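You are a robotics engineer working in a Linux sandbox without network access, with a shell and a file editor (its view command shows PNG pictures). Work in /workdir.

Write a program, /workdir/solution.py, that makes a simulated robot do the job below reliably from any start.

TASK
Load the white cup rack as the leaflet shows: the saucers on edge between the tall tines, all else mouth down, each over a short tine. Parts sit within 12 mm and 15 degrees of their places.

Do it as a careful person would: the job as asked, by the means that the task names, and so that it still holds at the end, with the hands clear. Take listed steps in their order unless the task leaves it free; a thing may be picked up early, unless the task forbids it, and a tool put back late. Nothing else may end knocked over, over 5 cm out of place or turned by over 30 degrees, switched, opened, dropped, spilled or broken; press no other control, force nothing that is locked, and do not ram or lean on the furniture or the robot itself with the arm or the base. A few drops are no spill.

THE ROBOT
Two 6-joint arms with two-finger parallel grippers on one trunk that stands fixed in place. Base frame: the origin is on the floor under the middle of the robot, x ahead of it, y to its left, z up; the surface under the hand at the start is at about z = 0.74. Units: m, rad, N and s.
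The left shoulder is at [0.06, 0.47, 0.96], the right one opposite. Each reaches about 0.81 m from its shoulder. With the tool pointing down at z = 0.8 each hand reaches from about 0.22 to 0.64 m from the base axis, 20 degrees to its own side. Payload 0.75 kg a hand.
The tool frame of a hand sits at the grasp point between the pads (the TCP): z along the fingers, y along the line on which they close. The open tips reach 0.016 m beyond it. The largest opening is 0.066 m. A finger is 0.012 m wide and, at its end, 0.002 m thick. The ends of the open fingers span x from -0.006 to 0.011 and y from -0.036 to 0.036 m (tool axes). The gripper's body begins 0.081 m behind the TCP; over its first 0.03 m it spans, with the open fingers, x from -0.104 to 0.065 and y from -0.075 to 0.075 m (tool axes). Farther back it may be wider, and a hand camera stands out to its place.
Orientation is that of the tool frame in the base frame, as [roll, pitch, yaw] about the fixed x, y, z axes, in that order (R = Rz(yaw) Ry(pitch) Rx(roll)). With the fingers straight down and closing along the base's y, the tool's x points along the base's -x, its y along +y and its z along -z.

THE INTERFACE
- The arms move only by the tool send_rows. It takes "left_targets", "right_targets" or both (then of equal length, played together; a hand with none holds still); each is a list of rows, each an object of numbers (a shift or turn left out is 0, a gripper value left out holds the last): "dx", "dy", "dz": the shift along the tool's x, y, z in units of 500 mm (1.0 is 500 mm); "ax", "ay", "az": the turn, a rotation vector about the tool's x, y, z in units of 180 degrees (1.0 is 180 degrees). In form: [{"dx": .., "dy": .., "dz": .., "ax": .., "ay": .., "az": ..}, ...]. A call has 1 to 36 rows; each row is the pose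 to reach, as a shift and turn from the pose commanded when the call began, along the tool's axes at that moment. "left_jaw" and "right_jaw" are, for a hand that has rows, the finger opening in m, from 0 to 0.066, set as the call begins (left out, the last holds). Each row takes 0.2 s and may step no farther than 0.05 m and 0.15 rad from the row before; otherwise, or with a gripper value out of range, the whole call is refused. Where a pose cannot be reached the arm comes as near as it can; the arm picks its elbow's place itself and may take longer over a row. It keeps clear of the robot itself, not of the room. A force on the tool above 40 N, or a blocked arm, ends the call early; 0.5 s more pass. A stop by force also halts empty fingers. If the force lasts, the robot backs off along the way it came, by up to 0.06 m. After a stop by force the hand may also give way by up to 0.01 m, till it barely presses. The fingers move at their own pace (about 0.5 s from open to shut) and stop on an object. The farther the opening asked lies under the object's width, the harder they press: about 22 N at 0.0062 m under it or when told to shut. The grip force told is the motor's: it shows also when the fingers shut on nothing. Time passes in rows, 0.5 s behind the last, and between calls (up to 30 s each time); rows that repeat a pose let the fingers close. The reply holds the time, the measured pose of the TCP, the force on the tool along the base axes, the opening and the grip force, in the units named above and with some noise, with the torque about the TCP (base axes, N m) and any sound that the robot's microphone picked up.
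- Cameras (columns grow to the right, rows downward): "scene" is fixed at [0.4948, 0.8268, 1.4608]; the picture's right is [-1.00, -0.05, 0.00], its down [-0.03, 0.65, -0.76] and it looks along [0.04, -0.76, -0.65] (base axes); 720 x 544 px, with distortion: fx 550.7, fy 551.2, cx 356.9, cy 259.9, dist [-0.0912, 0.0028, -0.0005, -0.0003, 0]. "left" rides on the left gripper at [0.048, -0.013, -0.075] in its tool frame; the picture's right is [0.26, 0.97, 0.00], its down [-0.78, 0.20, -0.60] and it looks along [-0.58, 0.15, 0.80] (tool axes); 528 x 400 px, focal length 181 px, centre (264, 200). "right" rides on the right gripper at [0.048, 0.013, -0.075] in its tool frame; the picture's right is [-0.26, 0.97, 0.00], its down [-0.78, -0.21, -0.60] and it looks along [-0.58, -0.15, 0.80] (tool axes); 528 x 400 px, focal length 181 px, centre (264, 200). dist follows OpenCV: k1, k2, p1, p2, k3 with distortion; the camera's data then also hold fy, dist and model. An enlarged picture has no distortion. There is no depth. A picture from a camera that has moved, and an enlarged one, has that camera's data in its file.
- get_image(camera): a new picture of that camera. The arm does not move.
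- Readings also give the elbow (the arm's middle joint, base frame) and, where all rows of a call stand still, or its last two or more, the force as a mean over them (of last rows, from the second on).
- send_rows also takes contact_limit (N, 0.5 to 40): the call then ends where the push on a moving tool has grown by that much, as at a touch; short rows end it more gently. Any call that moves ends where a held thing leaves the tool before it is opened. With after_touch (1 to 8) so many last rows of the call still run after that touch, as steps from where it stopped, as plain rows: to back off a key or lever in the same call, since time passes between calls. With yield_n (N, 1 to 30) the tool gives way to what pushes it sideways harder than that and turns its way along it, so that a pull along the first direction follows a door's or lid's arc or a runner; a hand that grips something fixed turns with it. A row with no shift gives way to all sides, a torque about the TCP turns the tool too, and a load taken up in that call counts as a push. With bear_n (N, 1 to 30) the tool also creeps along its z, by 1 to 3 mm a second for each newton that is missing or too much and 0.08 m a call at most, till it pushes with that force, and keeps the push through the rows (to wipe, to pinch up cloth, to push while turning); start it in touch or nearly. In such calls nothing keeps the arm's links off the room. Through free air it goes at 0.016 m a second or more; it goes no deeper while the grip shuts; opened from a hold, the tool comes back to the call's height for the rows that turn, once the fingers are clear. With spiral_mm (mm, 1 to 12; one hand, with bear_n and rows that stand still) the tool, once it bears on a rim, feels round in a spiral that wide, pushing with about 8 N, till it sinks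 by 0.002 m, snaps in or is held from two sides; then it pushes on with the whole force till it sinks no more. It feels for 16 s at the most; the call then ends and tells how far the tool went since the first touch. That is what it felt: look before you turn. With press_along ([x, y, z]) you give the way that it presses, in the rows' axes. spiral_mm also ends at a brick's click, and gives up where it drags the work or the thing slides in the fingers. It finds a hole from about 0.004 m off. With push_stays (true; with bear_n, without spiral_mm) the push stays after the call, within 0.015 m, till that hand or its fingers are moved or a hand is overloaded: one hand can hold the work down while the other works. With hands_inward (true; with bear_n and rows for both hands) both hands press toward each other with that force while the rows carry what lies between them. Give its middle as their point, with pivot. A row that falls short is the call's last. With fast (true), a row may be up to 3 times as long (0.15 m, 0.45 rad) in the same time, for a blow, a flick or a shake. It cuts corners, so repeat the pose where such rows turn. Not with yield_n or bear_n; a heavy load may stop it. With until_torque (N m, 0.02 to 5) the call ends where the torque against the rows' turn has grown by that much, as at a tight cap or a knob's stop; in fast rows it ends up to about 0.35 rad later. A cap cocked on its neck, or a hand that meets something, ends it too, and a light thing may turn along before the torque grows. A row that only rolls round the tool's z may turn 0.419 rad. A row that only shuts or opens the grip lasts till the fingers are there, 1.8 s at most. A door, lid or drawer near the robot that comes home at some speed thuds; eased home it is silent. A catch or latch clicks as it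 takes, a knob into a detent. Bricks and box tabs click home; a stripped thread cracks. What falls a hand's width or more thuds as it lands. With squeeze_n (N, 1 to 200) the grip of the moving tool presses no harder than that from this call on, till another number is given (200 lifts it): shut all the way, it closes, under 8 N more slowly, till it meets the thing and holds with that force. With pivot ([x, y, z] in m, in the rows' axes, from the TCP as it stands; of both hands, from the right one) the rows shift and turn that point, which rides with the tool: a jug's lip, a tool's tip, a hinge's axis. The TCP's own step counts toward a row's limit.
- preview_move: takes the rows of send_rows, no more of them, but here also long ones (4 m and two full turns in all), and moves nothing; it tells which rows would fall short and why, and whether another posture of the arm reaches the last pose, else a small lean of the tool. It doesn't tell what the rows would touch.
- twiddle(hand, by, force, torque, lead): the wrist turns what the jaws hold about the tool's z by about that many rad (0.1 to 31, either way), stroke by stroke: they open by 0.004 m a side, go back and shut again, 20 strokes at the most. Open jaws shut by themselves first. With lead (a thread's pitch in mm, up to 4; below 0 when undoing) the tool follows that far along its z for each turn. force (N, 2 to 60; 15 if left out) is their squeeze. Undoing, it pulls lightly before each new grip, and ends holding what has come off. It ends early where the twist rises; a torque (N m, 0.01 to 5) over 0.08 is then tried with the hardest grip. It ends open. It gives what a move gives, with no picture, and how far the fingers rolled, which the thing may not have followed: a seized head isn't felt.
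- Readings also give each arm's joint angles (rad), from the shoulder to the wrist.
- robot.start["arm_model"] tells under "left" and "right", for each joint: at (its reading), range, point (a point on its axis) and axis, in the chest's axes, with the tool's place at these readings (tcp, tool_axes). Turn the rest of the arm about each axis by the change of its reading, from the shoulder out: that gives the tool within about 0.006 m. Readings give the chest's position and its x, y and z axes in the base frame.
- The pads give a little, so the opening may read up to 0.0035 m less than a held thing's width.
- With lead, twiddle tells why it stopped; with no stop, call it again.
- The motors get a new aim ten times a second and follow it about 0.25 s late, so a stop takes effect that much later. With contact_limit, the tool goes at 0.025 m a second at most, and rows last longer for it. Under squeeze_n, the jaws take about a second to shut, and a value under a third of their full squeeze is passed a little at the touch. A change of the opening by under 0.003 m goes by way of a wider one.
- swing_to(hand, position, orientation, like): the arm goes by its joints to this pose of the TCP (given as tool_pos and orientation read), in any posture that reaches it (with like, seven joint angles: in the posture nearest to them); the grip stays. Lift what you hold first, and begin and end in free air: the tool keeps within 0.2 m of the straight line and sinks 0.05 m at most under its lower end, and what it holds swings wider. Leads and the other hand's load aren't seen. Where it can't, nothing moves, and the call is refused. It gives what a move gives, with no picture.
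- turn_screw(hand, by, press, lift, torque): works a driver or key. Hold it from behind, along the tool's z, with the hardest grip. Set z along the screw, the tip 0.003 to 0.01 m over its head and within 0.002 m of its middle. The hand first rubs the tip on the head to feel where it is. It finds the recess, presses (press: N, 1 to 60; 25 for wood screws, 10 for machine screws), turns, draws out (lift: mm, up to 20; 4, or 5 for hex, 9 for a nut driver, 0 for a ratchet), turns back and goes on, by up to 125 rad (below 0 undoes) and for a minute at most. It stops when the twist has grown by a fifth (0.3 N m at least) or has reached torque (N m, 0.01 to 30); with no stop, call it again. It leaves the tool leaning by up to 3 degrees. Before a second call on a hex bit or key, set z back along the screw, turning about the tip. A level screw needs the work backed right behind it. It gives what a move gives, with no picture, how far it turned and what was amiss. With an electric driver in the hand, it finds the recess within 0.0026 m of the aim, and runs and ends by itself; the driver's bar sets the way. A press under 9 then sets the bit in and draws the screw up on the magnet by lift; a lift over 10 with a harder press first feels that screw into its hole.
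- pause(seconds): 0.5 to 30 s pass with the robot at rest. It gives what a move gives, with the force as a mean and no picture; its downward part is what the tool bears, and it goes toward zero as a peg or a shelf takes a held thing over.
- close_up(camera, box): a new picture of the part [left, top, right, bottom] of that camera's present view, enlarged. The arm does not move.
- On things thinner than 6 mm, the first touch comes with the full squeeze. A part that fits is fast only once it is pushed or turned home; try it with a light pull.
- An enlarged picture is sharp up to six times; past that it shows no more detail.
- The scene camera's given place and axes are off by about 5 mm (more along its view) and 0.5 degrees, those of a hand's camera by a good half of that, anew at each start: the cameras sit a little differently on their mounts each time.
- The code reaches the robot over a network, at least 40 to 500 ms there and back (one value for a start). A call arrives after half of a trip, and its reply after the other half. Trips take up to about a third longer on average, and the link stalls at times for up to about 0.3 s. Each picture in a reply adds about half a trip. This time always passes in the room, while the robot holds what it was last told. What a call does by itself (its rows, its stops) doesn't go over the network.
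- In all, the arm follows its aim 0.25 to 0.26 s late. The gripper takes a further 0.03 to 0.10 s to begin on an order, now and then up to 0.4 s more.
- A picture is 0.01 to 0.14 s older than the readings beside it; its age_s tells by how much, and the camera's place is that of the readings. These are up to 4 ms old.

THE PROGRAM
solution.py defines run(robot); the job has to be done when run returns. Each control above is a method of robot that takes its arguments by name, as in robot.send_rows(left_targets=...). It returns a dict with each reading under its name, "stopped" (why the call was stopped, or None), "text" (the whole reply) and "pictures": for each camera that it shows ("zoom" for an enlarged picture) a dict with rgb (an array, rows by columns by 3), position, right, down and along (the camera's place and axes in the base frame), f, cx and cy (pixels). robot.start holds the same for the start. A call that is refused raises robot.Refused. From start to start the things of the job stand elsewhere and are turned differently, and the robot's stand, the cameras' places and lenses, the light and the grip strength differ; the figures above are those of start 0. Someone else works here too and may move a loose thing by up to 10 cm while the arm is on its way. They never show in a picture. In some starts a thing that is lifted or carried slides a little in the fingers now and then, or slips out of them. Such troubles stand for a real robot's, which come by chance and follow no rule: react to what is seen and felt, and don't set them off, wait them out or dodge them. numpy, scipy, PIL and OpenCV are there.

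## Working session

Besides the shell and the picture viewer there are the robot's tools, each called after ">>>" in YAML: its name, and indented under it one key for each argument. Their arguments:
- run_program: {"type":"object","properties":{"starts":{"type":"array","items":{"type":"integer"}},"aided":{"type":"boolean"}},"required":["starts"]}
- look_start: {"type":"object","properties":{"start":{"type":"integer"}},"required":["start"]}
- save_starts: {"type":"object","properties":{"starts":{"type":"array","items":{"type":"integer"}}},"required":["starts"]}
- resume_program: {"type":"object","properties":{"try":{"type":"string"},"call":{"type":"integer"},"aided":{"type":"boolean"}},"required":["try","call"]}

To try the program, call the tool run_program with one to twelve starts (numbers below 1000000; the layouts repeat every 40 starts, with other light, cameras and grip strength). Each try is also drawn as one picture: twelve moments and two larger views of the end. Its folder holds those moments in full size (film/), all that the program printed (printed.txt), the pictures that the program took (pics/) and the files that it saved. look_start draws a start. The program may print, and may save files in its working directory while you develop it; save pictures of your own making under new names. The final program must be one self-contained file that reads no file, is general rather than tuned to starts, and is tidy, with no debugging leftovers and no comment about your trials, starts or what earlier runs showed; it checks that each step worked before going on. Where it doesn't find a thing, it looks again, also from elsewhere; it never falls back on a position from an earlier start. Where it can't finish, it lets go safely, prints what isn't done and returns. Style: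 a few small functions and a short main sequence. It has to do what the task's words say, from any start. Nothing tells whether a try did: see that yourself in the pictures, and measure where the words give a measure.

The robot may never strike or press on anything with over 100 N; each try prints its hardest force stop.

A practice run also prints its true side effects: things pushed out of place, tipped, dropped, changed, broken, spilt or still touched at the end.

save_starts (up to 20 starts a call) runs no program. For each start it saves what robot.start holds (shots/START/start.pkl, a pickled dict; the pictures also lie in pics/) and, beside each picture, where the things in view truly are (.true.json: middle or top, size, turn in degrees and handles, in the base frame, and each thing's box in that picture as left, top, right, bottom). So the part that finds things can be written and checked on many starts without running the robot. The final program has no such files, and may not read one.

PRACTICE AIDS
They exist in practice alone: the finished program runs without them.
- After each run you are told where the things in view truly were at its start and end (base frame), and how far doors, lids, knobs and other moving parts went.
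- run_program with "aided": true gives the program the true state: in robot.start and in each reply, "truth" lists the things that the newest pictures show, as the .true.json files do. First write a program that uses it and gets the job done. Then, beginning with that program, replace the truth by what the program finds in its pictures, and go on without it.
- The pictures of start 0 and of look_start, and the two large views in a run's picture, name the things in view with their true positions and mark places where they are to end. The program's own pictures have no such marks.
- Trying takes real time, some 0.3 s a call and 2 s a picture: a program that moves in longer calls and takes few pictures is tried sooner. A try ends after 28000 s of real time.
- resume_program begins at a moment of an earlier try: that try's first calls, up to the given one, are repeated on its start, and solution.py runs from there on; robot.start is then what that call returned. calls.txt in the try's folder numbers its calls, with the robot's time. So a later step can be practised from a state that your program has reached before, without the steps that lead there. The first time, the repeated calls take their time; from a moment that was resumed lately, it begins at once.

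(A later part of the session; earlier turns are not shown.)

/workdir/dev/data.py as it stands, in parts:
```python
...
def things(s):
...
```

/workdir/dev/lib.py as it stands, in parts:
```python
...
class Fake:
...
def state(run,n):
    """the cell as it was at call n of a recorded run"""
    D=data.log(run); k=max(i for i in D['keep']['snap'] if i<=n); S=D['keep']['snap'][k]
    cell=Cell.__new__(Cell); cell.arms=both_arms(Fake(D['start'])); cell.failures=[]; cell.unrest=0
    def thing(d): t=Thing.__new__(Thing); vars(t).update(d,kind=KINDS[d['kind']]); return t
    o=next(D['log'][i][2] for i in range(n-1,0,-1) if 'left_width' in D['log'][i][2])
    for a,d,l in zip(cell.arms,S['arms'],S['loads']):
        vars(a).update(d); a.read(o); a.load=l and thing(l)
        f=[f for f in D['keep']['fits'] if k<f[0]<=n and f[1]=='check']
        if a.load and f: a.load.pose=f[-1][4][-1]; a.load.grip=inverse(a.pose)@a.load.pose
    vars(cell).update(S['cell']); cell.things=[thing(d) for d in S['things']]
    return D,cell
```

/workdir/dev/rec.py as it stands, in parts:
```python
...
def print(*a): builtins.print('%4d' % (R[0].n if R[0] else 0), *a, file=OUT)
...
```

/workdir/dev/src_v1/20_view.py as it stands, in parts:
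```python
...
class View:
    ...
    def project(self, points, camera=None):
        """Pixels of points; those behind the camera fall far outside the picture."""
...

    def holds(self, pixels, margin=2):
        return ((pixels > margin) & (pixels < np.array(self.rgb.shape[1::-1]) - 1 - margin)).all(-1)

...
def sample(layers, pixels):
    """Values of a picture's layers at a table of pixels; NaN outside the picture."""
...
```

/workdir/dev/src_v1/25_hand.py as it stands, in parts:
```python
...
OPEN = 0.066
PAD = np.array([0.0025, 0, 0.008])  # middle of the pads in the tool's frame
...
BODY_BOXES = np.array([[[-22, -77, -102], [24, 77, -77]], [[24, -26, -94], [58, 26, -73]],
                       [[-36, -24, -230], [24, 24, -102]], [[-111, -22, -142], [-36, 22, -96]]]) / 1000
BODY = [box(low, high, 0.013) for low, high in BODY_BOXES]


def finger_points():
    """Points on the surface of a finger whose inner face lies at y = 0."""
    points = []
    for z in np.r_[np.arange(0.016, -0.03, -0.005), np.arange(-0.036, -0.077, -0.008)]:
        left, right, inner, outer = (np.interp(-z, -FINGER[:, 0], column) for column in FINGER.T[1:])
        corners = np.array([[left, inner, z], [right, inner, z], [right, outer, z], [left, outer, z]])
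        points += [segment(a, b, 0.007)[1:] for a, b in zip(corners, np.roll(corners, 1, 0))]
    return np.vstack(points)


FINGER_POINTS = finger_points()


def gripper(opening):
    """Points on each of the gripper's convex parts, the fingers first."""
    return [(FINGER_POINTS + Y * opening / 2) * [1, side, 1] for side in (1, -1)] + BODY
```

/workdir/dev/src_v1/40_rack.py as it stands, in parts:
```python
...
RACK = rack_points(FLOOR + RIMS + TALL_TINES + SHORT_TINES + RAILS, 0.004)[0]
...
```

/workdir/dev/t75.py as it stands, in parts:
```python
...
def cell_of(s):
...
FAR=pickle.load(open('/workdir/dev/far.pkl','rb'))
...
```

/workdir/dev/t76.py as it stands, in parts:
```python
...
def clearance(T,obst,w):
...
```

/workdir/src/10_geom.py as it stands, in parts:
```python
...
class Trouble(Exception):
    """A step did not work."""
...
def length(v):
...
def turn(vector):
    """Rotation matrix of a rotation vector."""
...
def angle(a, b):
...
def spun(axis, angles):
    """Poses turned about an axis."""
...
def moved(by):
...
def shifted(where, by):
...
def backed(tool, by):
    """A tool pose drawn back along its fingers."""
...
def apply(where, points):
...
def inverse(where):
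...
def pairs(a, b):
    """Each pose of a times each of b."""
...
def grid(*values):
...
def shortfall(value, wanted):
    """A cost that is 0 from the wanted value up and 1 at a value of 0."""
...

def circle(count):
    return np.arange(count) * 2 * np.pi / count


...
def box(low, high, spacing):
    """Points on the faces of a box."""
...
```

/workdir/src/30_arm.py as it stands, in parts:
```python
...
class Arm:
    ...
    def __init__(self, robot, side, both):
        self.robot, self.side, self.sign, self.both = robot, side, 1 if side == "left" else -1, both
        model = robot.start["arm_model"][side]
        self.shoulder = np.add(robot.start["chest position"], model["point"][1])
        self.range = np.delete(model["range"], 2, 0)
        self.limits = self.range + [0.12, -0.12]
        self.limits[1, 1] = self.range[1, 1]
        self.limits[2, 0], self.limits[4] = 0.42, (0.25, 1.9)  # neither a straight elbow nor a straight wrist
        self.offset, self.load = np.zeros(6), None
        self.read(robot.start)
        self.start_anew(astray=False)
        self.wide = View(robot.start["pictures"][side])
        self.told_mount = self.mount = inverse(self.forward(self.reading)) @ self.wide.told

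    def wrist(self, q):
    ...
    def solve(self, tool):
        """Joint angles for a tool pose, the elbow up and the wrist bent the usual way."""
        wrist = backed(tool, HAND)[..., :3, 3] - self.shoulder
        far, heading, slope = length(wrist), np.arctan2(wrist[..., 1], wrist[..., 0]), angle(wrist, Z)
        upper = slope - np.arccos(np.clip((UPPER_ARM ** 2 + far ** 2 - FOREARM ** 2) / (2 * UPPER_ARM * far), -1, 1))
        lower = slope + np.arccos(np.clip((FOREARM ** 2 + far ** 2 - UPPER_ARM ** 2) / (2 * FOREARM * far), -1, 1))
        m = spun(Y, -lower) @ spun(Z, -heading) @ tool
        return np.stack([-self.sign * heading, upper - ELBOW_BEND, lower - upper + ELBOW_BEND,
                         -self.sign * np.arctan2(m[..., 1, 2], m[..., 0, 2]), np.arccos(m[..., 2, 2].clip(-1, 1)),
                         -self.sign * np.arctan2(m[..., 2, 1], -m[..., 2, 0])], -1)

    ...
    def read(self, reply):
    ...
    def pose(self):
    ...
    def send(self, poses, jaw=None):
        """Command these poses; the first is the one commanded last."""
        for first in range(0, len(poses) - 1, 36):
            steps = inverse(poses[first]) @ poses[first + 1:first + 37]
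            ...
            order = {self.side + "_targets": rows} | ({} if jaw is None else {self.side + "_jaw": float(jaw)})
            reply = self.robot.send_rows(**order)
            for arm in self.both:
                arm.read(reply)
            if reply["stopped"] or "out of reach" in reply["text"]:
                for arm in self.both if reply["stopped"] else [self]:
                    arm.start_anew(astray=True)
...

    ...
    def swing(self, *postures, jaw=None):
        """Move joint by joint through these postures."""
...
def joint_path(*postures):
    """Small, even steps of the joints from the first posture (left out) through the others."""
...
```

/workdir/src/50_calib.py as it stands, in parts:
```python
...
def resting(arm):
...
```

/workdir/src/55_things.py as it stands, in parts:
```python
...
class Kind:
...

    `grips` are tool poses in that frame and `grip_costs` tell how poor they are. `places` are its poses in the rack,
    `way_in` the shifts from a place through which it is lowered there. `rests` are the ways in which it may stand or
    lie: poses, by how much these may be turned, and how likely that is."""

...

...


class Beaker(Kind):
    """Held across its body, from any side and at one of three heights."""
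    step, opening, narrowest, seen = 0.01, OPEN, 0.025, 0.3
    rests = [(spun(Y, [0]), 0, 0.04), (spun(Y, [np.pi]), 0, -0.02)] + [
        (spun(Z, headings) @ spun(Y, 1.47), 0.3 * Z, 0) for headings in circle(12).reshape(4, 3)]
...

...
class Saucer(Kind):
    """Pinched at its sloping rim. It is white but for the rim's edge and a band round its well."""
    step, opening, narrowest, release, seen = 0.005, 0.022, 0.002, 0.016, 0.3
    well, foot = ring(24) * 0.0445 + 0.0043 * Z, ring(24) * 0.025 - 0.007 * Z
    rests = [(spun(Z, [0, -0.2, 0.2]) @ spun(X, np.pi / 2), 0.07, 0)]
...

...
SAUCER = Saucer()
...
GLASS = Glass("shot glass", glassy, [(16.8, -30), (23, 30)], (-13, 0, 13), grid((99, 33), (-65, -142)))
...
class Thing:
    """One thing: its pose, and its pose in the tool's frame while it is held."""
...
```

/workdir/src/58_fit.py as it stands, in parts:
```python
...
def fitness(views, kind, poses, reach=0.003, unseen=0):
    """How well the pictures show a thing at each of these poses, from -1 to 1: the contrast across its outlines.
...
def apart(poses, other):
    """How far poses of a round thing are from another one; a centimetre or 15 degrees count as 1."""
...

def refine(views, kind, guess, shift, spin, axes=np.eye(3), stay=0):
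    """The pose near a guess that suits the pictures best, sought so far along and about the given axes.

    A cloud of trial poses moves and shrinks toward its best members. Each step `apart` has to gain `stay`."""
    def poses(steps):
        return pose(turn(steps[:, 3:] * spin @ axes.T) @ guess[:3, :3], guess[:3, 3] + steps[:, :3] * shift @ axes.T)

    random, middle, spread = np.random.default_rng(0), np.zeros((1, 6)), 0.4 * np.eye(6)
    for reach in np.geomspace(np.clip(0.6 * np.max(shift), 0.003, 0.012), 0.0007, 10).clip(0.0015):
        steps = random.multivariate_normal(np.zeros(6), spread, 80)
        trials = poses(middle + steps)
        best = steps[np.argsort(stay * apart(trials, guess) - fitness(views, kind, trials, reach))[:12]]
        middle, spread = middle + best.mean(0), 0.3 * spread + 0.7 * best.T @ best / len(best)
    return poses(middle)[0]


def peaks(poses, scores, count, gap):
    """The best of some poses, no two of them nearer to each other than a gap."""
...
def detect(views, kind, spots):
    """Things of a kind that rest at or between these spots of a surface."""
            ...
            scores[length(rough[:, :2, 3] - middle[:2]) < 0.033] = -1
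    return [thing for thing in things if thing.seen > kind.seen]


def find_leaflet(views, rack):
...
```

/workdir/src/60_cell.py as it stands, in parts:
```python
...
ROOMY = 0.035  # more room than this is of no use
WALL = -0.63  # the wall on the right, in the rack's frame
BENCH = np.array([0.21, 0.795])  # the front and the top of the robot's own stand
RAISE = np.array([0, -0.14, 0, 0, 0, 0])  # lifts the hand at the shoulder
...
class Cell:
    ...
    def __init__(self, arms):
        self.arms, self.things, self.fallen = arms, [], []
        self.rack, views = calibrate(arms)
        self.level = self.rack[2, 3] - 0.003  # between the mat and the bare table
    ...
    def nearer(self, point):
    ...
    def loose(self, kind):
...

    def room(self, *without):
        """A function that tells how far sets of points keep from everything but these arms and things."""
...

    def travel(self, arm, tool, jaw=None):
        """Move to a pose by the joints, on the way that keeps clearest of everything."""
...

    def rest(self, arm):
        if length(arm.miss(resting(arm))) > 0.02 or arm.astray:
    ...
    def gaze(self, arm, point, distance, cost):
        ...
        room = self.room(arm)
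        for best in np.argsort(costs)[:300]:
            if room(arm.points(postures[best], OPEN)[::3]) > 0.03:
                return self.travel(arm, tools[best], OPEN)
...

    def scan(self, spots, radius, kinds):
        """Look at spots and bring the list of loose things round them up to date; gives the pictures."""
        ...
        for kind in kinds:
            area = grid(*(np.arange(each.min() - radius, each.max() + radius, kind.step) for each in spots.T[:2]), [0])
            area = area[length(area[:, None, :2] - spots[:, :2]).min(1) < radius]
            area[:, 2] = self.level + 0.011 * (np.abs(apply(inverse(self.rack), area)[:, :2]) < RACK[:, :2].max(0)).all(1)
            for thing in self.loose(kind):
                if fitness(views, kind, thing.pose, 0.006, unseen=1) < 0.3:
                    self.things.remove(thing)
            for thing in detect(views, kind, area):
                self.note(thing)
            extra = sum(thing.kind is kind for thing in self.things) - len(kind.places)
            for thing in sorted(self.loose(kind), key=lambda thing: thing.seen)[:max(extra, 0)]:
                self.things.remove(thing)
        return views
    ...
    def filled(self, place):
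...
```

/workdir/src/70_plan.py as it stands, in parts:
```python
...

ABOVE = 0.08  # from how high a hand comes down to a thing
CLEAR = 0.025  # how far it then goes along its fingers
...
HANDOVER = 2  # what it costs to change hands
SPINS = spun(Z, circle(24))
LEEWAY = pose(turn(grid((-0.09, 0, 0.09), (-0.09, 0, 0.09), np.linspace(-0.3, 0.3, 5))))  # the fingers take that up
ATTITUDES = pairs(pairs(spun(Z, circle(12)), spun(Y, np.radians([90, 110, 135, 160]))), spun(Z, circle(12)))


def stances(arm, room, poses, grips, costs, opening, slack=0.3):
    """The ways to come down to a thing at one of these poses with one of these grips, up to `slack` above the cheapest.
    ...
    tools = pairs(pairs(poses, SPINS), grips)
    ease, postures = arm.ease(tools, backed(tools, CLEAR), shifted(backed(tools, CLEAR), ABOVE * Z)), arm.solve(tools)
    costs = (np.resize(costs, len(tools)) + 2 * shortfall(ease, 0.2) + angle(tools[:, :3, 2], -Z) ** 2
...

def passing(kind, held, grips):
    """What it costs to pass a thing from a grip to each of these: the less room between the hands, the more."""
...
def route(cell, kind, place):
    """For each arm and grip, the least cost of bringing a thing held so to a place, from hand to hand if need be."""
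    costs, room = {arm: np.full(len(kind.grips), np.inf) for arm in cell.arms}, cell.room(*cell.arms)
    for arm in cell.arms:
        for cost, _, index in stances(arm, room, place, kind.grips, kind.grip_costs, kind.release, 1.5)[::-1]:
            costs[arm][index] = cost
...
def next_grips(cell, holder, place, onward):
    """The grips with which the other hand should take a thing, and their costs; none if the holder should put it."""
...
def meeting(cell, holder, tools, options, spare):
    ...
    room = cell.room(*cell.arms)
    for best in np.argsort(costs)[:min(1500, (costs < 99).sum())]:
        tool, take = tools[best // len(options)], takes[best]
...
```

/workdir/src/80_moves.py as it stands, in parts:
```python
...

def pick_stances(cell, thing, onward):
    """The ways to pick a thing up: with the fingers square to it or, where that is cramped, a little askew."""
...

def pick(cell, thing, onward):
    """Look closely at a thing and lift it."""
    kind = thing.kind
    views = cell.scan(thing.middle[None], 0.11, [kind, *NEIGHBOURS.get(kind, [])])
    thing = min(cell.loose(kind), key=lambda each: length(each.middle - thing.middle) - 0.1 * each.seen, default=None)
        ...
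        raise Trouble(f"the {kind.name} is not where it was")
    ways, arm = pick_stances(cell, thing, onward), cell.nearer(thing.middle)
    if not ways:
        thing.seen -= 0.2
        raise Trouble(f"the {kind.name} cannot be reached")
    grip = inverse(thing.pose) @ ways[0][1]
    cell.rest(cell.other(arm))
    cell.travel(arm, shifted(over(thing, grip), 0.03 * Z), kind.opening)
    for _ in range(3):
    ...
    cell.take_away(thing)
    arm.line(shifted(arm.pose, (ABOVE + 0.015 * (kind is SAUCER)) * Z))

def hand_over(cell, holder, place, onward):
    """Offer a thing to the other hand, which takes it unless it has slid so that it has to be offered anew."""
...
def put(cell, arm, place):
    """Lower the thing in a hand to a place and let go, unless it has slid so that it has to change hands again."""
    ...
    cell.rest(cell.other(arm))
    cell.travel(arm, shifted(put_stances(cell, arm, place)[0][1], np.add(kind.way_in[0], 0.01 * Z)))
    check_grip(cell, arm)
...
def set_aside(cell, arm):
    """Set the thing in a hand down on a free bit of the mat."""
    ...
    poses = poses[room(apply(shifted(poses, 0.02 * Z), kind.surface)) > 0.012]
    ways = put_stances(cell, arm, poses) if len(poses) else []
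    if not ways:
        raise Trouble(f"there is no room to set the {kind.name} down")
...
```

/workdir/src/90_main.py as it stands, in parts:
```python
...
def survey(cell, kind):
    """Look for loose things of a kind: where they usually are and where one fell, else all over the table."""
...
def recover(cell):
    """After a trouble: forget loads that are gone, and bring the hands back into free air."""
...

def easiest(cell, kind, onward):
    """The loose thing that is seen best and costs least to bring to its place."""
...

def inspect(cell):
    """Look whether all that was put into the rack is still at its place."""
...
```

```bash
cd /workdir && python3 - <<'E'
import re
def sub(f,a,b,n=1):
    s=open('src/'+f).read(); assert s.count(a)>=1,(f,a); assert n!=1 or s.count(a)==1,(f,a,s.count(a)); open('src/'+f,'w').write(s.replace(a,b))
# geometry: generic cloud search
sub('10_geom.py','''def circle(count):''','''def descend(cost, rounds, count=80):
    """Six numbers of about the size 1 that cost least. Each round, a cloud of trials moves toward its best members."""
    random, middle, spread = np.random.default_rng(0), np.zeros((1, 6)), 0.4 * np.eye(6)
    for each in rounds:
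        steps = random.multivariate_normal(np.zeros(6), spread, count)
        best = steps[np.argsort(cost(middle + steps, each))[:12]]
        middle, spread = middle + best.mean(0), 0.3 * spread + 0.7 * best.T @ best / len(best)
    return middle


def circle(count):''')
s=open('src/58_fit.py').read()
a=s.index('def refine'); b=s.index('def peaks')
s=s[:a]+'''def refine(views, kind, guess, shift, spin, axes=np.eye(3), stay=0):
    """The pose near a guess that suits the pictures best, sought so far along and about the given axes.

    Each step `apart` from the guess has to gain `stay`."""
    def poses(steps):
        return pose(turn(steps[:, 3:] * spin @ axes.T) @ guess[:3, :3], guess[:3, 3] + steps[:, :3] * shift @ axes.T)

    def cost(steps, reach):
        return stay * apart(poses(steps), guess) - fitness(views, kind, poses(steps), reach)

    return poses(descend(cost, np.geomspace(np.clip(0.6 * np.max(shift), 0.003, 0.012), 0.0007, 10).clip(0.0015)))[0]


'''+s[b:]
s=s.replace('''    return [thing for thing in things if thing.seen > kind.seen]
''','''    return [thing for thing in things if thing.seen > kind.seen
            and max(view.shows(apply(thing.pose, kind.hull)).mean() for view in views) > 0.6]
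''')
open('src/58_fit.py','w').write(s)
sub('20_view.py','''    def holds(self, pixels, margin=2):''','''    def shows(self, points):
        """Which of these points lie in the picture and clear of the hands."""
        return sample(np.float32(self.hidden), self.project(points)[None])[0] == 0

    def holds(self, pixels, margin=2):''')
# hand
sub('25_hand.py','''BODY = [box(low, high, 0.013) for low, high in BODY_BOXES]
''','')
sub('25_hand.py','''def finger_points():
    """Points on''','''@cache
def body_points(spacing):
    return [box(low, high, spacing) for low, high in BODY_BOXES]


@cache
def finger_points():
    """Points on''')
sub('25_hand.py','''FINGER_POINTS = finger_points()


def gripper(opening):''','''def gripper(opening, spacing=0.013):''')
sub('25_hand.py','''[(FINGER_POINTS + Y * opening / 2) * [1, side, 1] for side in (1, -1)] + BODY''','''[(finger_points() + Y * opening / 2) * [1, side, 1] for side in (1, -1)] + body_points(spacing)''')
# arm
sub('30_arm.py','''PLAY = ''','''STRETCH = 0.605  # the wrist goes no farther from the shoulder
PLAY = ''')
sub('30_arm.py','''self.limits[1, 1] = self.range[1, 1]
''','''self.limits[1, 1] = self.range[1, 1] + 0.02  # the arm's weight takes the shoulder all the way down
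''')
sub('30_arm.py','''        far, heading, slope = length(wrist), np.arctan2(wrist[..., 1], wrist[..., 0]), angle(wrist, Z)
''','''        far, slope = np.minimum(length(wrist), STRETCH), angle(wrist, Z)
        heading = np.arctan2(wrist[..., 1], wrist[..., 0])
''')
sub('30_arm.py','''            reply = self.robot.send_rows(**order)
''','''            try:
                reply = self.robot.send_rows(**order)
            except self.robot.Refused as refusal:
                reply = self.reply | {"stopped": str(refusal)}
''')
# things
sub('55_things.py','''    step, opening, narrowest, seen = 0.01, OPEN, 0.025, 0.3
''','''    step, opening, narrowest, seen, leeway = 0.01, OPEN, 0.025, 0.3, [0]
''')
sub('55_things.py','''    step, opening, narrowest, release, seen = 0.005, 0.022, 0.002, 0.016, 0.3
''','''    step, opening, narrowest, release, seen, leeway = 0.005, 0.022, 0.002, 0.016, 0.3, [0, -0.09, 0.09]
''')
sub('55_things.py','''    `way_in` the shifts from a place through which it is lowered there. `rests` are the ways in which it may stand or
    lie: poses, by how much these may be turned, and how likely that is."""''','''    `way_in` the shifts from a place through which it is lowered there, `leeway` the angles by which it may be askew
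    then. `rests` are the ways in which it may stand or lie: poses, by how much these may be turned, and how likely
    that is. From a fitness of `seen` up it counts as found."""''')
# cell
sub('60_cell.py','BENCH = np.array([0.21, 0.795])','BENCH = np.array([0.185, 0.835])')
sub('60_cell.py','''        self.arms, self.things, self.fallen = arms, [], []
''','''        self.arms, self.things, self.fallen, self.tried = arms, [], [], np.zeros((0, 3))
        self.random, self.unrest = np.random.default_rng(0), 0
''')
sub('60_cell.py','''    def room(self, *without):''','''    def tries(self, thing):
        """How often a hand has set out for a thing at that spot."""
        return (length(self.tried - thing.middle) < 0.03).sum()

    def whim(self, count=None):
        """Random costs that grow from attempt to attempt, so that what has failed is not just done again."""
        return self.unrest * self.random.random(count)

    def room(self, *without):''')
s=open('src/60_cell.py').read()
a=s.index('    def travel'); b=s.index('    def rest(')
s=s[:a]+'''    def detours(self, arm, start, goal):
        """Postures that a move may pass through: first ever higher ones, then any."""
        for a, b in sorted(product(range(3), range(3)), key=sum):
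            yield start + a * RAISE, goal + b * RAISE
        yield start + RAISE, *(np.r_[q[0], -0.1, 1.3, q[3:]] for q in (start, goal)), goal + RAISE
        yield start + RAISE, arm.solve(resting(arm)), goal + RAISE
        for spread in np.linspace(0.1, 0.5, 300):
            yield self.random.normal([start + RAISE, goal + RAISE], spread).clip(*arm.limits.T)

    def travel(self, arm, tool, jaw=None):
        """Move to a pose by the joints, on the way that keeps clearest of everything."""
        room, start, goal, ways = self.room(arm), arm.joints, arm.solve(tool), []
        for count, via in enumerate(self.detours(arm, start, goal)):
            path = joint_path(start, *via, goal)
            free = room(arm.points(np.vstack([start, path]), max(arm.width, jaw or 0), arm.load)[:, ::3])
            if free.min() > min(free[0], free[-1], 0.015) - 0.003:
                ways.append((shortfall(free[1:-1], ROOMY).sum() + 0.01 * len(path), path))
            if ways and (count > 30 or free[2:-2].min(initial=1) > ROOMY - 0.005):
                return arm.swing(*min(ways, key=lambda way: way[0])[1], jaw=jaw)
        raise Trouble(f"the {arm.side} arm has no free way")

'''+s[b:]
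open('src/60_cell.py','w').write(s)
sub('60_cell.py','''        for best in np.argsort(costs)[:300]:
''','''        for best in np.argsort(costs + self.whim(len(costs)))[:600]:
''')
sub('60_cell.py','''            area = grid(*(np.arange(each.min() - radius, each.max() + radius, kind.step) for each in spots.T[:2]), [0])
            area = area[length(area[:, None, :2] - spots[:, :2]).min(1) < radius]
            area[:, 2] = self.level + 0.011 * (np.abs(apply(inverse(self.rack), area)[:, :2]) < RACK[:, :2].max(0)).all(1)
''','')
sub('60_cell.py','detect(views, kind, area):','detect(views, kind, self.ground(spots, radius, kind.step)):')
sub('60_cell.py','''            for thing in sorted(self.loose(kind), key=lambda thing: thing.seen)[:max(extra, 0)]:
''','''            for thing in sorted(self.loose(kind), key=lambda each: each.seen - 0.05 * self.tries(each))[:max(extra, 0)]:
''')
sub('60_cell.py','''    def scan(self, spots''','''    def ground(self, spots, radius, step):
        """Points round some spots, on the table or on the rack's floor."""
        area = grid(*(np.arange(each.min() - radius, each.max() + radius, step) for each in spots.T[:2]), [self.level])
        area = area[(length(area[:, None, :2] - spots[:, :2]).min(1) < radius) & (area[:, 1] > self.rack[1, 3] + WALL)]
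        return area + np.outer((np.abs(apply(inverse(self.rack), area)) < RACK.max(0)).all(1), 0.011 * Z)

    def scan(self, spots''')
# plan
s=open('src/70_plan.py').read()
a=s.index('LEEWAY'); b=s.index('ATTITUDES'); s=s[:a]+s[b:]
s=s.replace('ABOVE = 0.08  # from how high a hand comes down to a thing','ABOVE = 0.09  # from how high a hand comes down to a thing, and how high it lifts it')
a=s.index('def stances'); b=s.index('def passing(')
s=s[:a]+'''def strain(arm, tools):
    """What it costs an arm to come down to these tool poses and to rise from them; 99 and more if it cannot."""
    ease = arm.ease(tools, backed(tools, CLEAR), shifted(tools, ABOVE * Z))
    return np.where(ease > 0.02, 5 * shortfall(ease, 0.25), 99 - ease)


def stances(arm, room, poses, grips, costs, opening, slack=0.3):
    """The ways to come down to a thing at one of these poses with one of these grips, up to `slack` above the cheapest.

    Gives their costs, their tool poses and their grips' indices, the best first."""
    tools, found = pairs(pairs(poses, SPINS), grips), []
    postures, costs = arm.solve(tools), np.broadcast_to(costs, (len(poses), len(SPINS), len(grips))).ravel()
    costs = (costs + strain(arm, tools) + angle(tools[:, :3, 2], -Z) ** 2 + 0.1 * np.abs(postures[:, 5])
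             + 8 * shortfall(1 - np.abs(tools[:, 2, 1]), 0.8))
    order = np.argsort(costs)[:min((costs < 99).sum(), 600)]
    for batch in (order[first:first + 30] for first in range(0, len(order), 30)):
        if found and costs[batch[0]] > min(found)[0] + slack:
            break
        points = arm.points(postures[batch], opening)
        free = np.min([room(points), room(points[:, ::2] + 0.02 * Z),
                       room(points[:, 1::2] - CLEAR * tools[batch, None, :3, 2])], 0)
        found += [(costs[i] + 12 * shortfall(each, 0.013), i) for i, each in zip(batch, free) if each > 0.003]
    return [(cost, tools[i], i % len(grips)) for cost, i in sorted(found) if cost <= min(found)[0] + slack]


def by_the_tips(arm, room, thing, roll, opening):
    """The best way to take a beaker in a cramped spot, and its cost: askew, near an end or with the very fingertips."""
    axis, (ahead, aside, _) = thing.pose[:3, 2], thing.middle - arm.shoulder

    def tools(steps):
        heading, tilt, twist, height, depth, _ = (steps * [0.6, 0.5, 0.7, 0.025, 0.012, 0]).T
        turned = spun(Z, np.arctan2(aside, ahead) + heading) @ spun(Y, 2.5 + tilt) @ spun(Z, roll + twist)
        return backed(shifted(turned, thing.middle + np.outer(height, axis)), PAD[2] + depth) @ moved(-PAD[0] * X)

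    def cost(steps, _=None):
        tool = tools(steps)
        pad, hand = apply(inverse(thing.pose) @ tool, PAD), np.vstack(gripper(opening, 0.006))
        poor = [length(pad[:, :2]) / 0.009, (np.abs(pad[:, 2]) - thing.kind.height / 2 + 0.016).clip(0) / 0.011,
                (tool[:, :3, 1] @ axis) / 0.27]
        costs = np.minimum(strain(arm, tool), 30 - 100 * arm.ease(tool)) + (np.power(poor, 2) + np.power(poor, 6)).sum(0)
        free = np.full((len(tool), len(hand)), 0.0)
        free[costs < 25] = room(apply(tool[costs < 25], hand)[..., None, :])
        return costs + 20 * shortfall(free.min(1), 0.013) + shortfall(free, 0.008).sum(1).clip(0, 100) / 10

    best = descend(cost, range(14), 120)
    return cost(best)[0], tools(best)[0]


def pick_stance(cell, thing, onward):
    """The best way to pick a thing up, or None: its cost, the tool's pose and the fingers' opening."""
    kind, arm, room = thing.kind, cell.nearer(thing.middle), cell.room(*cell.arms, thing)
    ways = stances(arm, room, thing.pose[None], kind.grips, onward[arm], kind.opening, 0.3 + cell.unrest)
    cramped = not ways or ways[0][0] > onward[arm][ways[0][2]] + 6
    ways = [(cost, tool, kind.opening) for cost, tool, _ in ways]
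    for roll in circle(4) if cramped and kind is not SAUCER else []:
        cost, tool = by_the_tips(arm, room, thing, roll, kind.release + 0.004)
        ways += [(cost + onward[arm].min() + HANDOVER, tool, kind.release + 0.004)] * int(cost < 24)
    return min(ways, key=lambda way: way[0] + cell.whim(), default=None)


def place_stances(cell, arm, kind, place, grips, costs, slack=0.3):
    """The ways to bring a thing to a place with one of these grips; the less askew, the better."""
    poses = shifted(spun(Z, kind.leeway) @ pose(place[:3, :3]), place[:3, 3])
    costs = 20 * np.abs(kind.leeway)[:, None, None] + costs
    return stances(arm, cell.room(*cell.arms), poses, grips, costs, kind.release, slack)


def put_stances(cell, arm, place):
    return place_stances(cell, arm, arm.load.kind, place, inverse(arm.load.grip)[None], 0)


'''+s[b:]
s=s.replace('''    costs, room = {arm: np.full(len(kind.grips), np.inf) for arm in cell.arms}, cell.room(*cell.arms)
''','''    costs = {arm: np.full(len(kind.grips), np.inf) for arm in cell.arms}
''').replace('''stances(arm, room, place, kind.grips, kind.grip_costs, kind.release, 1.5)[::-1]''','''place_stances(cell, arm, kind, place, kind.grips, kind.grip_costs, 3)[::-1]''')
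s=s.replace('''    for best in np.argsort(costs)[:min(1500''','''    for best in np.argsort(costs + cell.whim(len(costs)))[:min(1500''')
open('src/70_plan.py','w').write(s)
# moves
s=open('src/80_moves.py').read()
a=s.index('def pick_stances'); b=s.index('def pick('); s=s[:a]+s[b:]
open('src/80_moves.py','w').write(s)
sub('80_moves.py','''    kind = thing.kind
    views = cell.scan''','''    kind, cell.tried = thing.kind, np.vstack([cell.tried, thing.middle])
    views = cell.scan''')
sub('80_moves.py','''    ways, arm = pick_stances(cell, thing, onward), cell.nearer(thing.middle)
    if not ways:
        thing.seen -= 0.2
        raise Trouble(f"the {kind.name} cannot be reached")
    grip = inverse(thing.pose) @ ways[0][1]
''','''    way, arm = pick_stance(cell, thing, onward), cell.nearer(thing.middle)
    if not way:
        raise Trouble(f"the {kind.name} cannot be reached")
    grip = inverse(thing.pose) @ way[1]
''')
sub('80_moves.py','0.03 * Z), kind.opening)','0.03 * Z), way[2])')
sub('80_moves.py','(ABOVE + 0.015 * (kind is SAUCER)) * Z','ABOVE * Z')
sub('80_moves.py','np.add(kind.way_in[0], 0.01 * Z)','ABOVE * Z')
sub('80_moves.py','''    ways = put_stances(cell, arm, poses) if len(poses) else []
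''','''    ways = len(poses) and stances(arm, cell.room(*cell.arms), poses, inverse(thing.grip)[None], 0, kind.release)
''')
# main
s=open('src/90_main.py').read()
a=s.index('def easiest'); b=s.index('def inspect')
s=s[:a]+'''def next_thing(cell, kind, onward):
    """The loose thing that is seen best and costs least; one behind the rack goes while a hand still gets across."""
    def cost(thing):
        way, (ahead, aside, _) = pick_stance(cell, thing, onward), apply(inverse(cell.rack), thing.middle)
        if not way:
            return 99 + cell.tries(thing)
        return ((0 if ahead > 0.14 and abs(aside) < 0.2 else way[0] + 5) + 2 * cell.tries(thing)
                + 30 * shortfall(thing.seen, kind.seen + 0.2))
    return min(cell.loose(kind), key=cost)


def advance(cell, kind, place):
    """Take the next step toward having a thing of a kind at a place."""
    holder, onward = next((arm for arm in cell.arms if arm.load), None), route(cell, kind, place)
    if not holder and not cell.loose(kind):
        survey(cell, kind)
    elif not holder:
        pick(cell, next_thing(cell, kind, onward), onward)
    elif holder.load.kind is not kind:
        set_aside(cell, holder)
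    elif next_grips(cell, holder, place, onward):
        hand_over(cell, holder, place, onward)
    else:
        put(cell, holder, place)


def load(cell, kind, place):
    """Bring a thing of a kind to a place in the rack, in several attempts if need be."""
    for attempt in range(10):
        cell.unrest = 0.3 * attempt
        try:
            if attempt:
                recover(cell)
            if attempt and not any(arm.load for arm in cell.arms):
                survey(cell, kind)
            for _ in range(9):
                if cell.filled(place):
                    return
                advance(cell, kind, place)
        except Trouble as trouble:
            print(trouble)


'''+s[b:]
open('src/90_main.py','w').write(s)
E
sed -i 's/cell.failures=\[\]; cell.unrest=0/cell.tried=np.zeros((0,3)); cell.unrest=0; cell.random=np.random.default_rng(0)/' dev/lib.py
cat > dev/t77.py <<'E'
exec(open('/workdir/dev/t75.py').read().split("FAR=pickle")[0]); FAR=pickle.load(open('/workdir/dev/far.pkl','rb'))
exec('def clearance'+open('/workdir/dev/t76.py').read().split('def clearance')[1].split('for s in')[0])
for s in (9,26,32,31,0,27):
    cell=cell_of(s); arm=cell.arms[1]; th=Thing(GLASS,cell.rack@FAR[s],.6); cell.things.append(th)
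    obst=np.vstack([cell.fixed]+[apply(t.pose,t.kind.surface) for t in cell.things[:-1]]); obst=obst[(length(obst-th.middle)<.24)&(obst[:,2]>.775)]
    def tell(tag,c,T,w):
        pad=apply(inverse(th.pose)@T,PAD); q=arm.solve(T)
        print(s,tag,'cost %.1f'%c,'off %.1f h %.1f'%(1000*length(pad[:2]),1000*pad[2]),'skew %d'%np.degrees(np.arcsin(T[:3,1]@th.pose[:3,2])),'tilt %d'%np.degrees(angle(T[:3,2],-Z)),'clear',(1000*clearance(T[None],obst,w)[:,0]).round(),'table %.1f'%(1000*(arm.points(q,w)[:,2].min()-.74)),q.round(2),'%.1fs'%(time.process_time()-t0))
    for roll in circle(4):
        t0=time.process_time(); c,T=by_the_tips(arm,cell.room(*cell.arms,th),th,roll,.054); tell('roll%.1f'%roll,c,T,.054)
    t0=time.process_time(); w=pick_stance(cell,th,route(cell,GLASS,cell.rack@GLASS.places[0]))
    if w: tell('BEST %.3f'%w[2],*w)
E
export OMP_NUM_THREADS=1 OPENBLAS_NUM_THREADS=1; python3 dev/t77.py
```

```text
Traceback (most recent call last):
  File "/workdir/dev/t77.py", line 10, in <module>
    t0=time.process_time(); c,T=by_the_tips(arm,cell.room(*cell.arms,th),th,roll,.054); tell('roll%.1f'%roll,c,T,.054)
                                ~~~~~~~~~~~^^^^^^^^^^^^^^^^^^^^^^^^^^^^^^^^^^^^^^^^^^^
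  File "/workdir/src/70_plan.py", line 56, in by_the_tips
    best = descend(cost, range(14), 120)
  File "/workdir/src/10_geom.py", line 115, in descend
    best = steps[np.argsort(cost(middle + steps, each))[:12]]
                            ~~~~^^^^^^^^^^^^^^^^^^^^^^
  File "/workdir/src/70_plan.py", line 47, in cost
    tool = tools(steps)
  File "/workdir/src/70_plan.py", line 44, in tools
    return backed(shifted(turned, thing.middle + np.outer(height, axis)), PAD[2] + depth) @ moved(-PAD[0] * X)
           ~~~~~~^^^^^^^^^^^^^^^^^^^^^^^^^^^^^^^^^^^^^^^^^^^^^^^^^^^^^^^^^^^^^^^^^^^^^^^^
  File "/workdir/src/10_geom.py", line 76, in backed
    return shifted(tool, -by * tool[..., :3, 2])
                         ~~~~^~~~~~~~~~~~~~~~~~
ValueError: operands could not be broadcast together with shapes (120,) (120,3) 
```

```bash
cd /workdir && python3 - <<'E'
s=open('src/70_plan.py').read()
s=s.replace("return backed(shifted(turned, thing.middle + np.outer(height, axis)), PAD[2] + depth) @ moved(-PAD[0] * X)","return shifted(turned, thing.middle + np.outer(height, axis)) @ moved(-PAD - np.outer(depth, Z))")
open('src/70_plan.py','w').write(s)
E
cat > dev/sub.py <<'E'
def sub(f,a,b,n=1):
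    s=open('/workdir/src/'+f).read(); assert s.count(a)>=1,(f,a); assert n!=1 or s.count(a)==1,(f,a,s.count(a)); open('/workdir/src/'+f,'w').write(s.replace(a,b))
def cut(f,a,b,new):
    s=open('/workdir/src/'+f).read(); i=s.index(a); j=s.index(b,i) if b else len(s); open('/workdir/src/'+f,'w').write(s[:i]+new+s[j:])
E
export OMP_NUM_THREADS=1 OPENBLAS_NUM_THREADS=1; python3 dev/t77.py
```

```text
9 roll0.0 cost 19.1 off 7.0 h -16.0 skew -4 tilt 43 clear [10. -9. 19. 71.  5.] table 2.7 [0.62 1.17 0.78 0.14 0.44 0.38] 8.4s
9 roll1.6 cost 15.8 off 6.2 h -22.5 skew 0 tilt 39 clear [ 4. -2. 27. 70.  2.] table 2.9 [ 0.65  1.19  0.7  -0.06  0.57  0.62] 8.2s
9 roll3.1 cost 4.7 off 8.1 h -11.0 skew 3 tilt 43 clear [10. 57. 16.  9.  9.] table 5.3 [ 0.63  1.18  0.76 -0.    0.45 -2.63] 7.5s
9 roll4.7 cost 4.7 off 8.0 h -11.1 skew 3 tilt 43 clear [ 9. 56. 15.  9.  8.] table 5.1 [ 0.63  1.17  0.77 -0.01  0.44 -2.62] 7.4s
9 BEST 0.054 cost 7.0 off 8.0 h -11.1 skew 3 tilt 43 clear [ 9. 56. 15.  9.  8.] table 5.1 [ 0.63  1.17  0.77 -0.01  0.44 -2.62] 35.3s
26 roll0.0 cost 21.2 off 7.1 h -19.1 skew -8 tilt 52 clear [-11.  -1.  20.  52. -14.] table 7.1 [ 0.74  1.21  0.78 -0.74  0.35  1.19] 3.0s
26 roll1.6 cost 20.4 off 8.0 h -15.8 skew -4 tilt 50 clear [  4. -10.   7.  65.   2.] table 1.1 [0.62 1.21 0.74 0.52 0.36 0.06] 1.1s
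26 roll3.1 cost 25.3 off 7.7 h -13.3 skew 1 tilt 58 clear [ -3.  44.  -7. -21.   5.] table -2.1 [0.58 1.21 0.84 1.29 0.33 2.52] 0.9s
26 roll4.7 cost 21.1 off 8.0 h -21.2 skew 0 tilt 46 clear [-8. 41. 17.  1. -1.] table 0.7 [ 0.67  1.2   0.74  0.07  0.4  -2.58] 0.7s
26 BEST 0.054 cost 22.7 off 8.0 h -15.8 skew -4 tilt 50 clear [  4. -10.   7.  65.   2.] table 1.1 [0.62 1.21 0.74 0.52 0.36 0.06] 6.8s
32 roll0.0 cost 0.4 off 1.8 h 15.4 skew -2 tilt 39 clear [44. 11. 47. 46. 29.] table 13.0 [0.43 1.05 0.94 0.42 0.52 0.05] 10.1s
32 roll1.6 cost 0.4 off 1.8 h 15.5 skew -2 tilt 39 clear [44. 11. 47. 47. 29.] table 13.1 [0.43 1.05 0.94 0.41 0.52 0.06] 9.8s
32 roll3.1 cost 0.0 off 0.6 h -7.8 skew 0 tilt 36 clear [11. 60. 30. 17. 15.] table 9.9 [ 0.57  1.01  1.05 -0.36  0.5  -2.32] 7.5s
32 roll4.7 cost 0.0 off 0.6 h -7.8 skew 0 tilt 36 clear [11. 60. 30. 17. 15.] table 9.9 [ 0.56  1.01  1.05 -0.35  0.5  -2.32] 7.3s
32 BEST 0.066 cost 6.0 off 0.0 h -0.0 skew 0 tilt 36 clear [20. 66. 32. 10. 21.] table 15.6 [ 0.61  1.08  0.89 -0.53  0.68 -2.19] 1.4s
31 roll0.0 cost 3.7 off 5.0 h -18.3 skew -7 tilt 48 clear [16. 11. 29. 81. 19.] table 10.3 [ 0.32  1.18  0.78 -0.46  0.37  0.76] 1.2s
31 roll1.6 cost 3.8 off 5.4 h -18.1 skew -7 tilt 47 clear [19. 12. 32. 84. 21.] table 10.4 [ 0.31  1.19  0.76 -0.39  0.39  0.7 ] 0.9s
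31 roll3.1 cost 3.6 off 5.6 h -18.9 skew 7 tilt 47 clear [17. 66. 23. 12. 20.] table 10.2 [ 0.31  1.18  0.79 -0.36  0.38 -2.45] 1.3s
31 roll4.7 cost 3.9 off 5.6 h -16.7 skew 9 tilt 46 clear [18. 68. 27. 18. 21.] table 10.6 [ 0.3   1.18  0.77 -0.28  0.39 -2.57] 0.8s
31 BEST 0.054 cost 5.9 off 5.6 h -18.9 skew 7 tilt 47 clear [17. 66. 23. 12. 20.] table 10.2 [ 0.31  1.18  0.79 -0.36  0.38 -2.45] 4.7s
0 roll0.0 cost 3.0 off 2.5 h -18.9 skew 0 tilt 46 clear [ 71. 100. 104.  75.  47.] table 9.4 [ 0.28  1.18  0.79 -0.25  0.38  0.31] 1.0s
0 roll1.6 cost 3.9 off 6.2 h -16.0 skew -10 tilt 56 clear [100. 121. 135. 117.  52.] table 6.4 [ 0.17  1.17  0.89  1.2   0.33 -1.09] 0.6s
0 roll3.1 cost 2.9 off 2.4 h -18.9 skew 0 tilt 45 clear [ 70.  73. 108. 125.  46.] table 9.3 [ 0.29  1.17  0.81 -0.29  0.38 -2.77] 1.1s
0 roll4.7 cost 3.1 off 4.2 h -18.4 skew 3 tilt 55 clear [ 67.  94. 101.  81.  40.] table 7.3 [ 0.34  1.17  0.89 -1.14  0.33  1.14] 1.0s
0 BEST 0.054 cost 7.4 off 2.4 h -18.9 skew 0 tilt 45 clear [ 70.  73. 108. 125.  46.] table 9.3 [ 0.29  1.17  0.81 -0.29  0.38 -2.77] 3.8s
27 roll0.0 cost 0.5 off 1.1 h -15.7 skew 0 tilt 51 clear [ 38.  83.  88. 118.  66.] table 7.6 [ 0.43  1.07  1.07 -1.19  0.42  1.53] 1.3s
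27 roll1.6 cost 0.5 off 1.7 h -15.5 skew 0 tilt 48 clear [ 42.  84.  90. 123.  67.] table 7.7 [ 0.42  1.07  1.04 -1.    0.43  1.34] 1.2s
27 roll3.1 cost 0.5 off 1.8 h -15.7 skew 0 tilt 44 clear [ 46. 115.  90.  83.  69.] table 7.3 [ 0.4   1.07  1.02 -0.79  0.44 -2.01] 1.2s
27 roll4.7 cost 0.5 off 2.1 h -15.9 skew 1 tilt 43 clear [ 48. 117.  92.  86.  70.] table 7.6 [ 0.4   1.07  1.01 -0.72  0.45 -2.08] 0.9s
27 BEST 0.066 cost 3.0 off 0.0 h -13.0 skew 0 tilt 49 clear [ 37.  81.  85. 116.  62.] table 6.7 [ 0.43  1.1   0.99 -1.04  0.49  1.34] 0.6s
```

```bash
cd /workdir && export OMP_NUM_THREADS=1 OPENBLAS_NUM_THREADS=1; python3 - <<'E'
exec(open('dev/sub.py').read())
cut('70_plan.py','    def cost(steps, _=None):','def pick_stance','''    def cost(steps, _=None):
        tool = tools(steps)
        pad, hand = apply(inverse(thing.pose) @ tool, PAD), np.vstack(gripper(opening, 0.006))
        poor = np.array([length(pad[:, :2]) / 0.01, tool[:, :3, 1] @ axis / 0.27,
                         (np.abs(pad[:, 2]) - thing.kind.height / 2 + 0.016).clip(0) / 0.011])
        costs = np.minimum(strain(arm, tool), 12 - 200 * arm.ease(tool).clip(max=0.02)) + (poor ** 2 + poor ** 8).sum(0)
        free = np.zeros((len(tool), len(hand)))
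        free[costs < 30] = room(apply(tool[costs < 30], hand)[..., None, :])
        return costs + 15 * shortfall(free.min(1), 0.013) + shortfall(free, 0.006).sum(1).clip(0, 40) ** 0.5 * 8

    best = descend(cost, range(16), 150)
    return cost(best)[0], tools(best)[0]


''')
E
sed -i 's/for s in (9,26,32,31,0,27):/for s in map(int,sys.argv[1:]):/' dev/t77.py; python3 dev/t77.py 26 9 31
```

```text
26 roll0.0 cost 23.3 off 8.7 h -15.2 skew -6 tilt 48 clear [  5. -10.  13.  67.   2.] table 3.8 [0.64 1.21 0.71 0.26 0.39 0.29] 5.6s
26 roll1.6 cost 23.4 off 9.1 h -17.9 skew -5 tilt 48 clear [  5. -10.  11.  66.   2.] table 1.6 [0.62 1.21 0.72 0.44 0.41 0.13] 4.9s
26 roll3.1 cost 7.9 off 9.7 h -6.1 skew 4 tilt 48 clear [ 6. 54. 12.  6. 10.] table 9.1 [ 0.66  1.22  0.69  0.07  0.38 -2.66] 5.6s
26 roll4.7 cost 7.9 off 9.7 h -6.0 skew 4 tilt 48 clear [ 6. 54. 12.  6. 10.] table 9.0 [ 0.65  1.22  0.69  0.08  0.38 -2.66] 4.9s
26 BEST 0.054 cost 10.1 off 9.7 h -6.1 skew 4 tilt 48 clear [ 6. 54. 12.  6. 10.] table 9.1 [ 0.66  1.22  0.69  0.07  0.38 -2.66] 25.2s
9 roll0.0 cost 9.7 off 9.8 h -23.6 skew 3 tilt 36 clear [ 5.  6. 35. 75.  7.] table 7.1 [ 0.66  1.22  0.6  -0.1   0.7   0.69] 16.1s
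9 roll1.6 cost 9.8 off 9.8 h -23.3 skew 3 tilt 36 clear [ 6.  5. 35. 75.  7.] table 7.2 [ 0.66  1.22  0.6  -0.1   0.7   0.69] 14.5s
9 roll3.1 cost 4.0 off 8.4 h -10.8 skew 3 tilt 44 clear [ 9. 56. 15.  9.  8.] table 5.3 [ 0.63  1.17  0.78  0.01  0.43 -2.64] 15.1s
9 roll4.7 cost 4.0 off 8.4 h -10.6 skew 3 tilt 44 clear [ 9. 56. 15.  9.  9.] table 5.4 [ 0.63  1.17  0.78  0.    0.43 -2.63] 13.6s
9 BEST 0.054 cost 6.3 off 8.4 h -10.6 skew 3 tilt 44 clear [ 9. 56. 15.  9.  9.] table 5.4 [ 0.63  1.17  0.78  0.    0.43 -2.63] 59.6s
31 roll0.0 cost 3.5 off 6.0 h -18.7 skew -5 tilt 48 clear [19. 11. 32. 84. 22.] table 10.3 [ 0.31  1.18  0.79 -0.42  0.38  0.77] 2.4s
31 roll1.6 cost 3.5 off 6.0 h -18.8 skew -6 tilt 48 clear [19. 11. 32. 84. 21.] table 10.3 [ 0.31  1.18  0.79 -0.43  0.37  0.77] 2.3s
31 roll3.1 cost 3.4 off 5.9 h -19.0 skew 6 tilt 47 clear [17. 66. 23. 11. 20.] table 10.4 [ 0.31  1.17  0.8  -0.37  0.38 -2.44] 2.3s
31 roll4.7 cost 3.4 off 5.9 h -19.0 skew 7 tilt 47 clear [17. 67. 23. 11. 20.] table 10.3 [ 0.31  1.17  0.8  -0.37  0.38 -2.44] 2.0s
31 BEST 0.054 cost 5.8 off 5.9 h -19.0 skew 6 tilt 47 clear [17. 66. 23. 11. 20.] table 10.4 [ 0.31  1.17  0.8  -0.37  0.38 -2.44] 9.1s
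```

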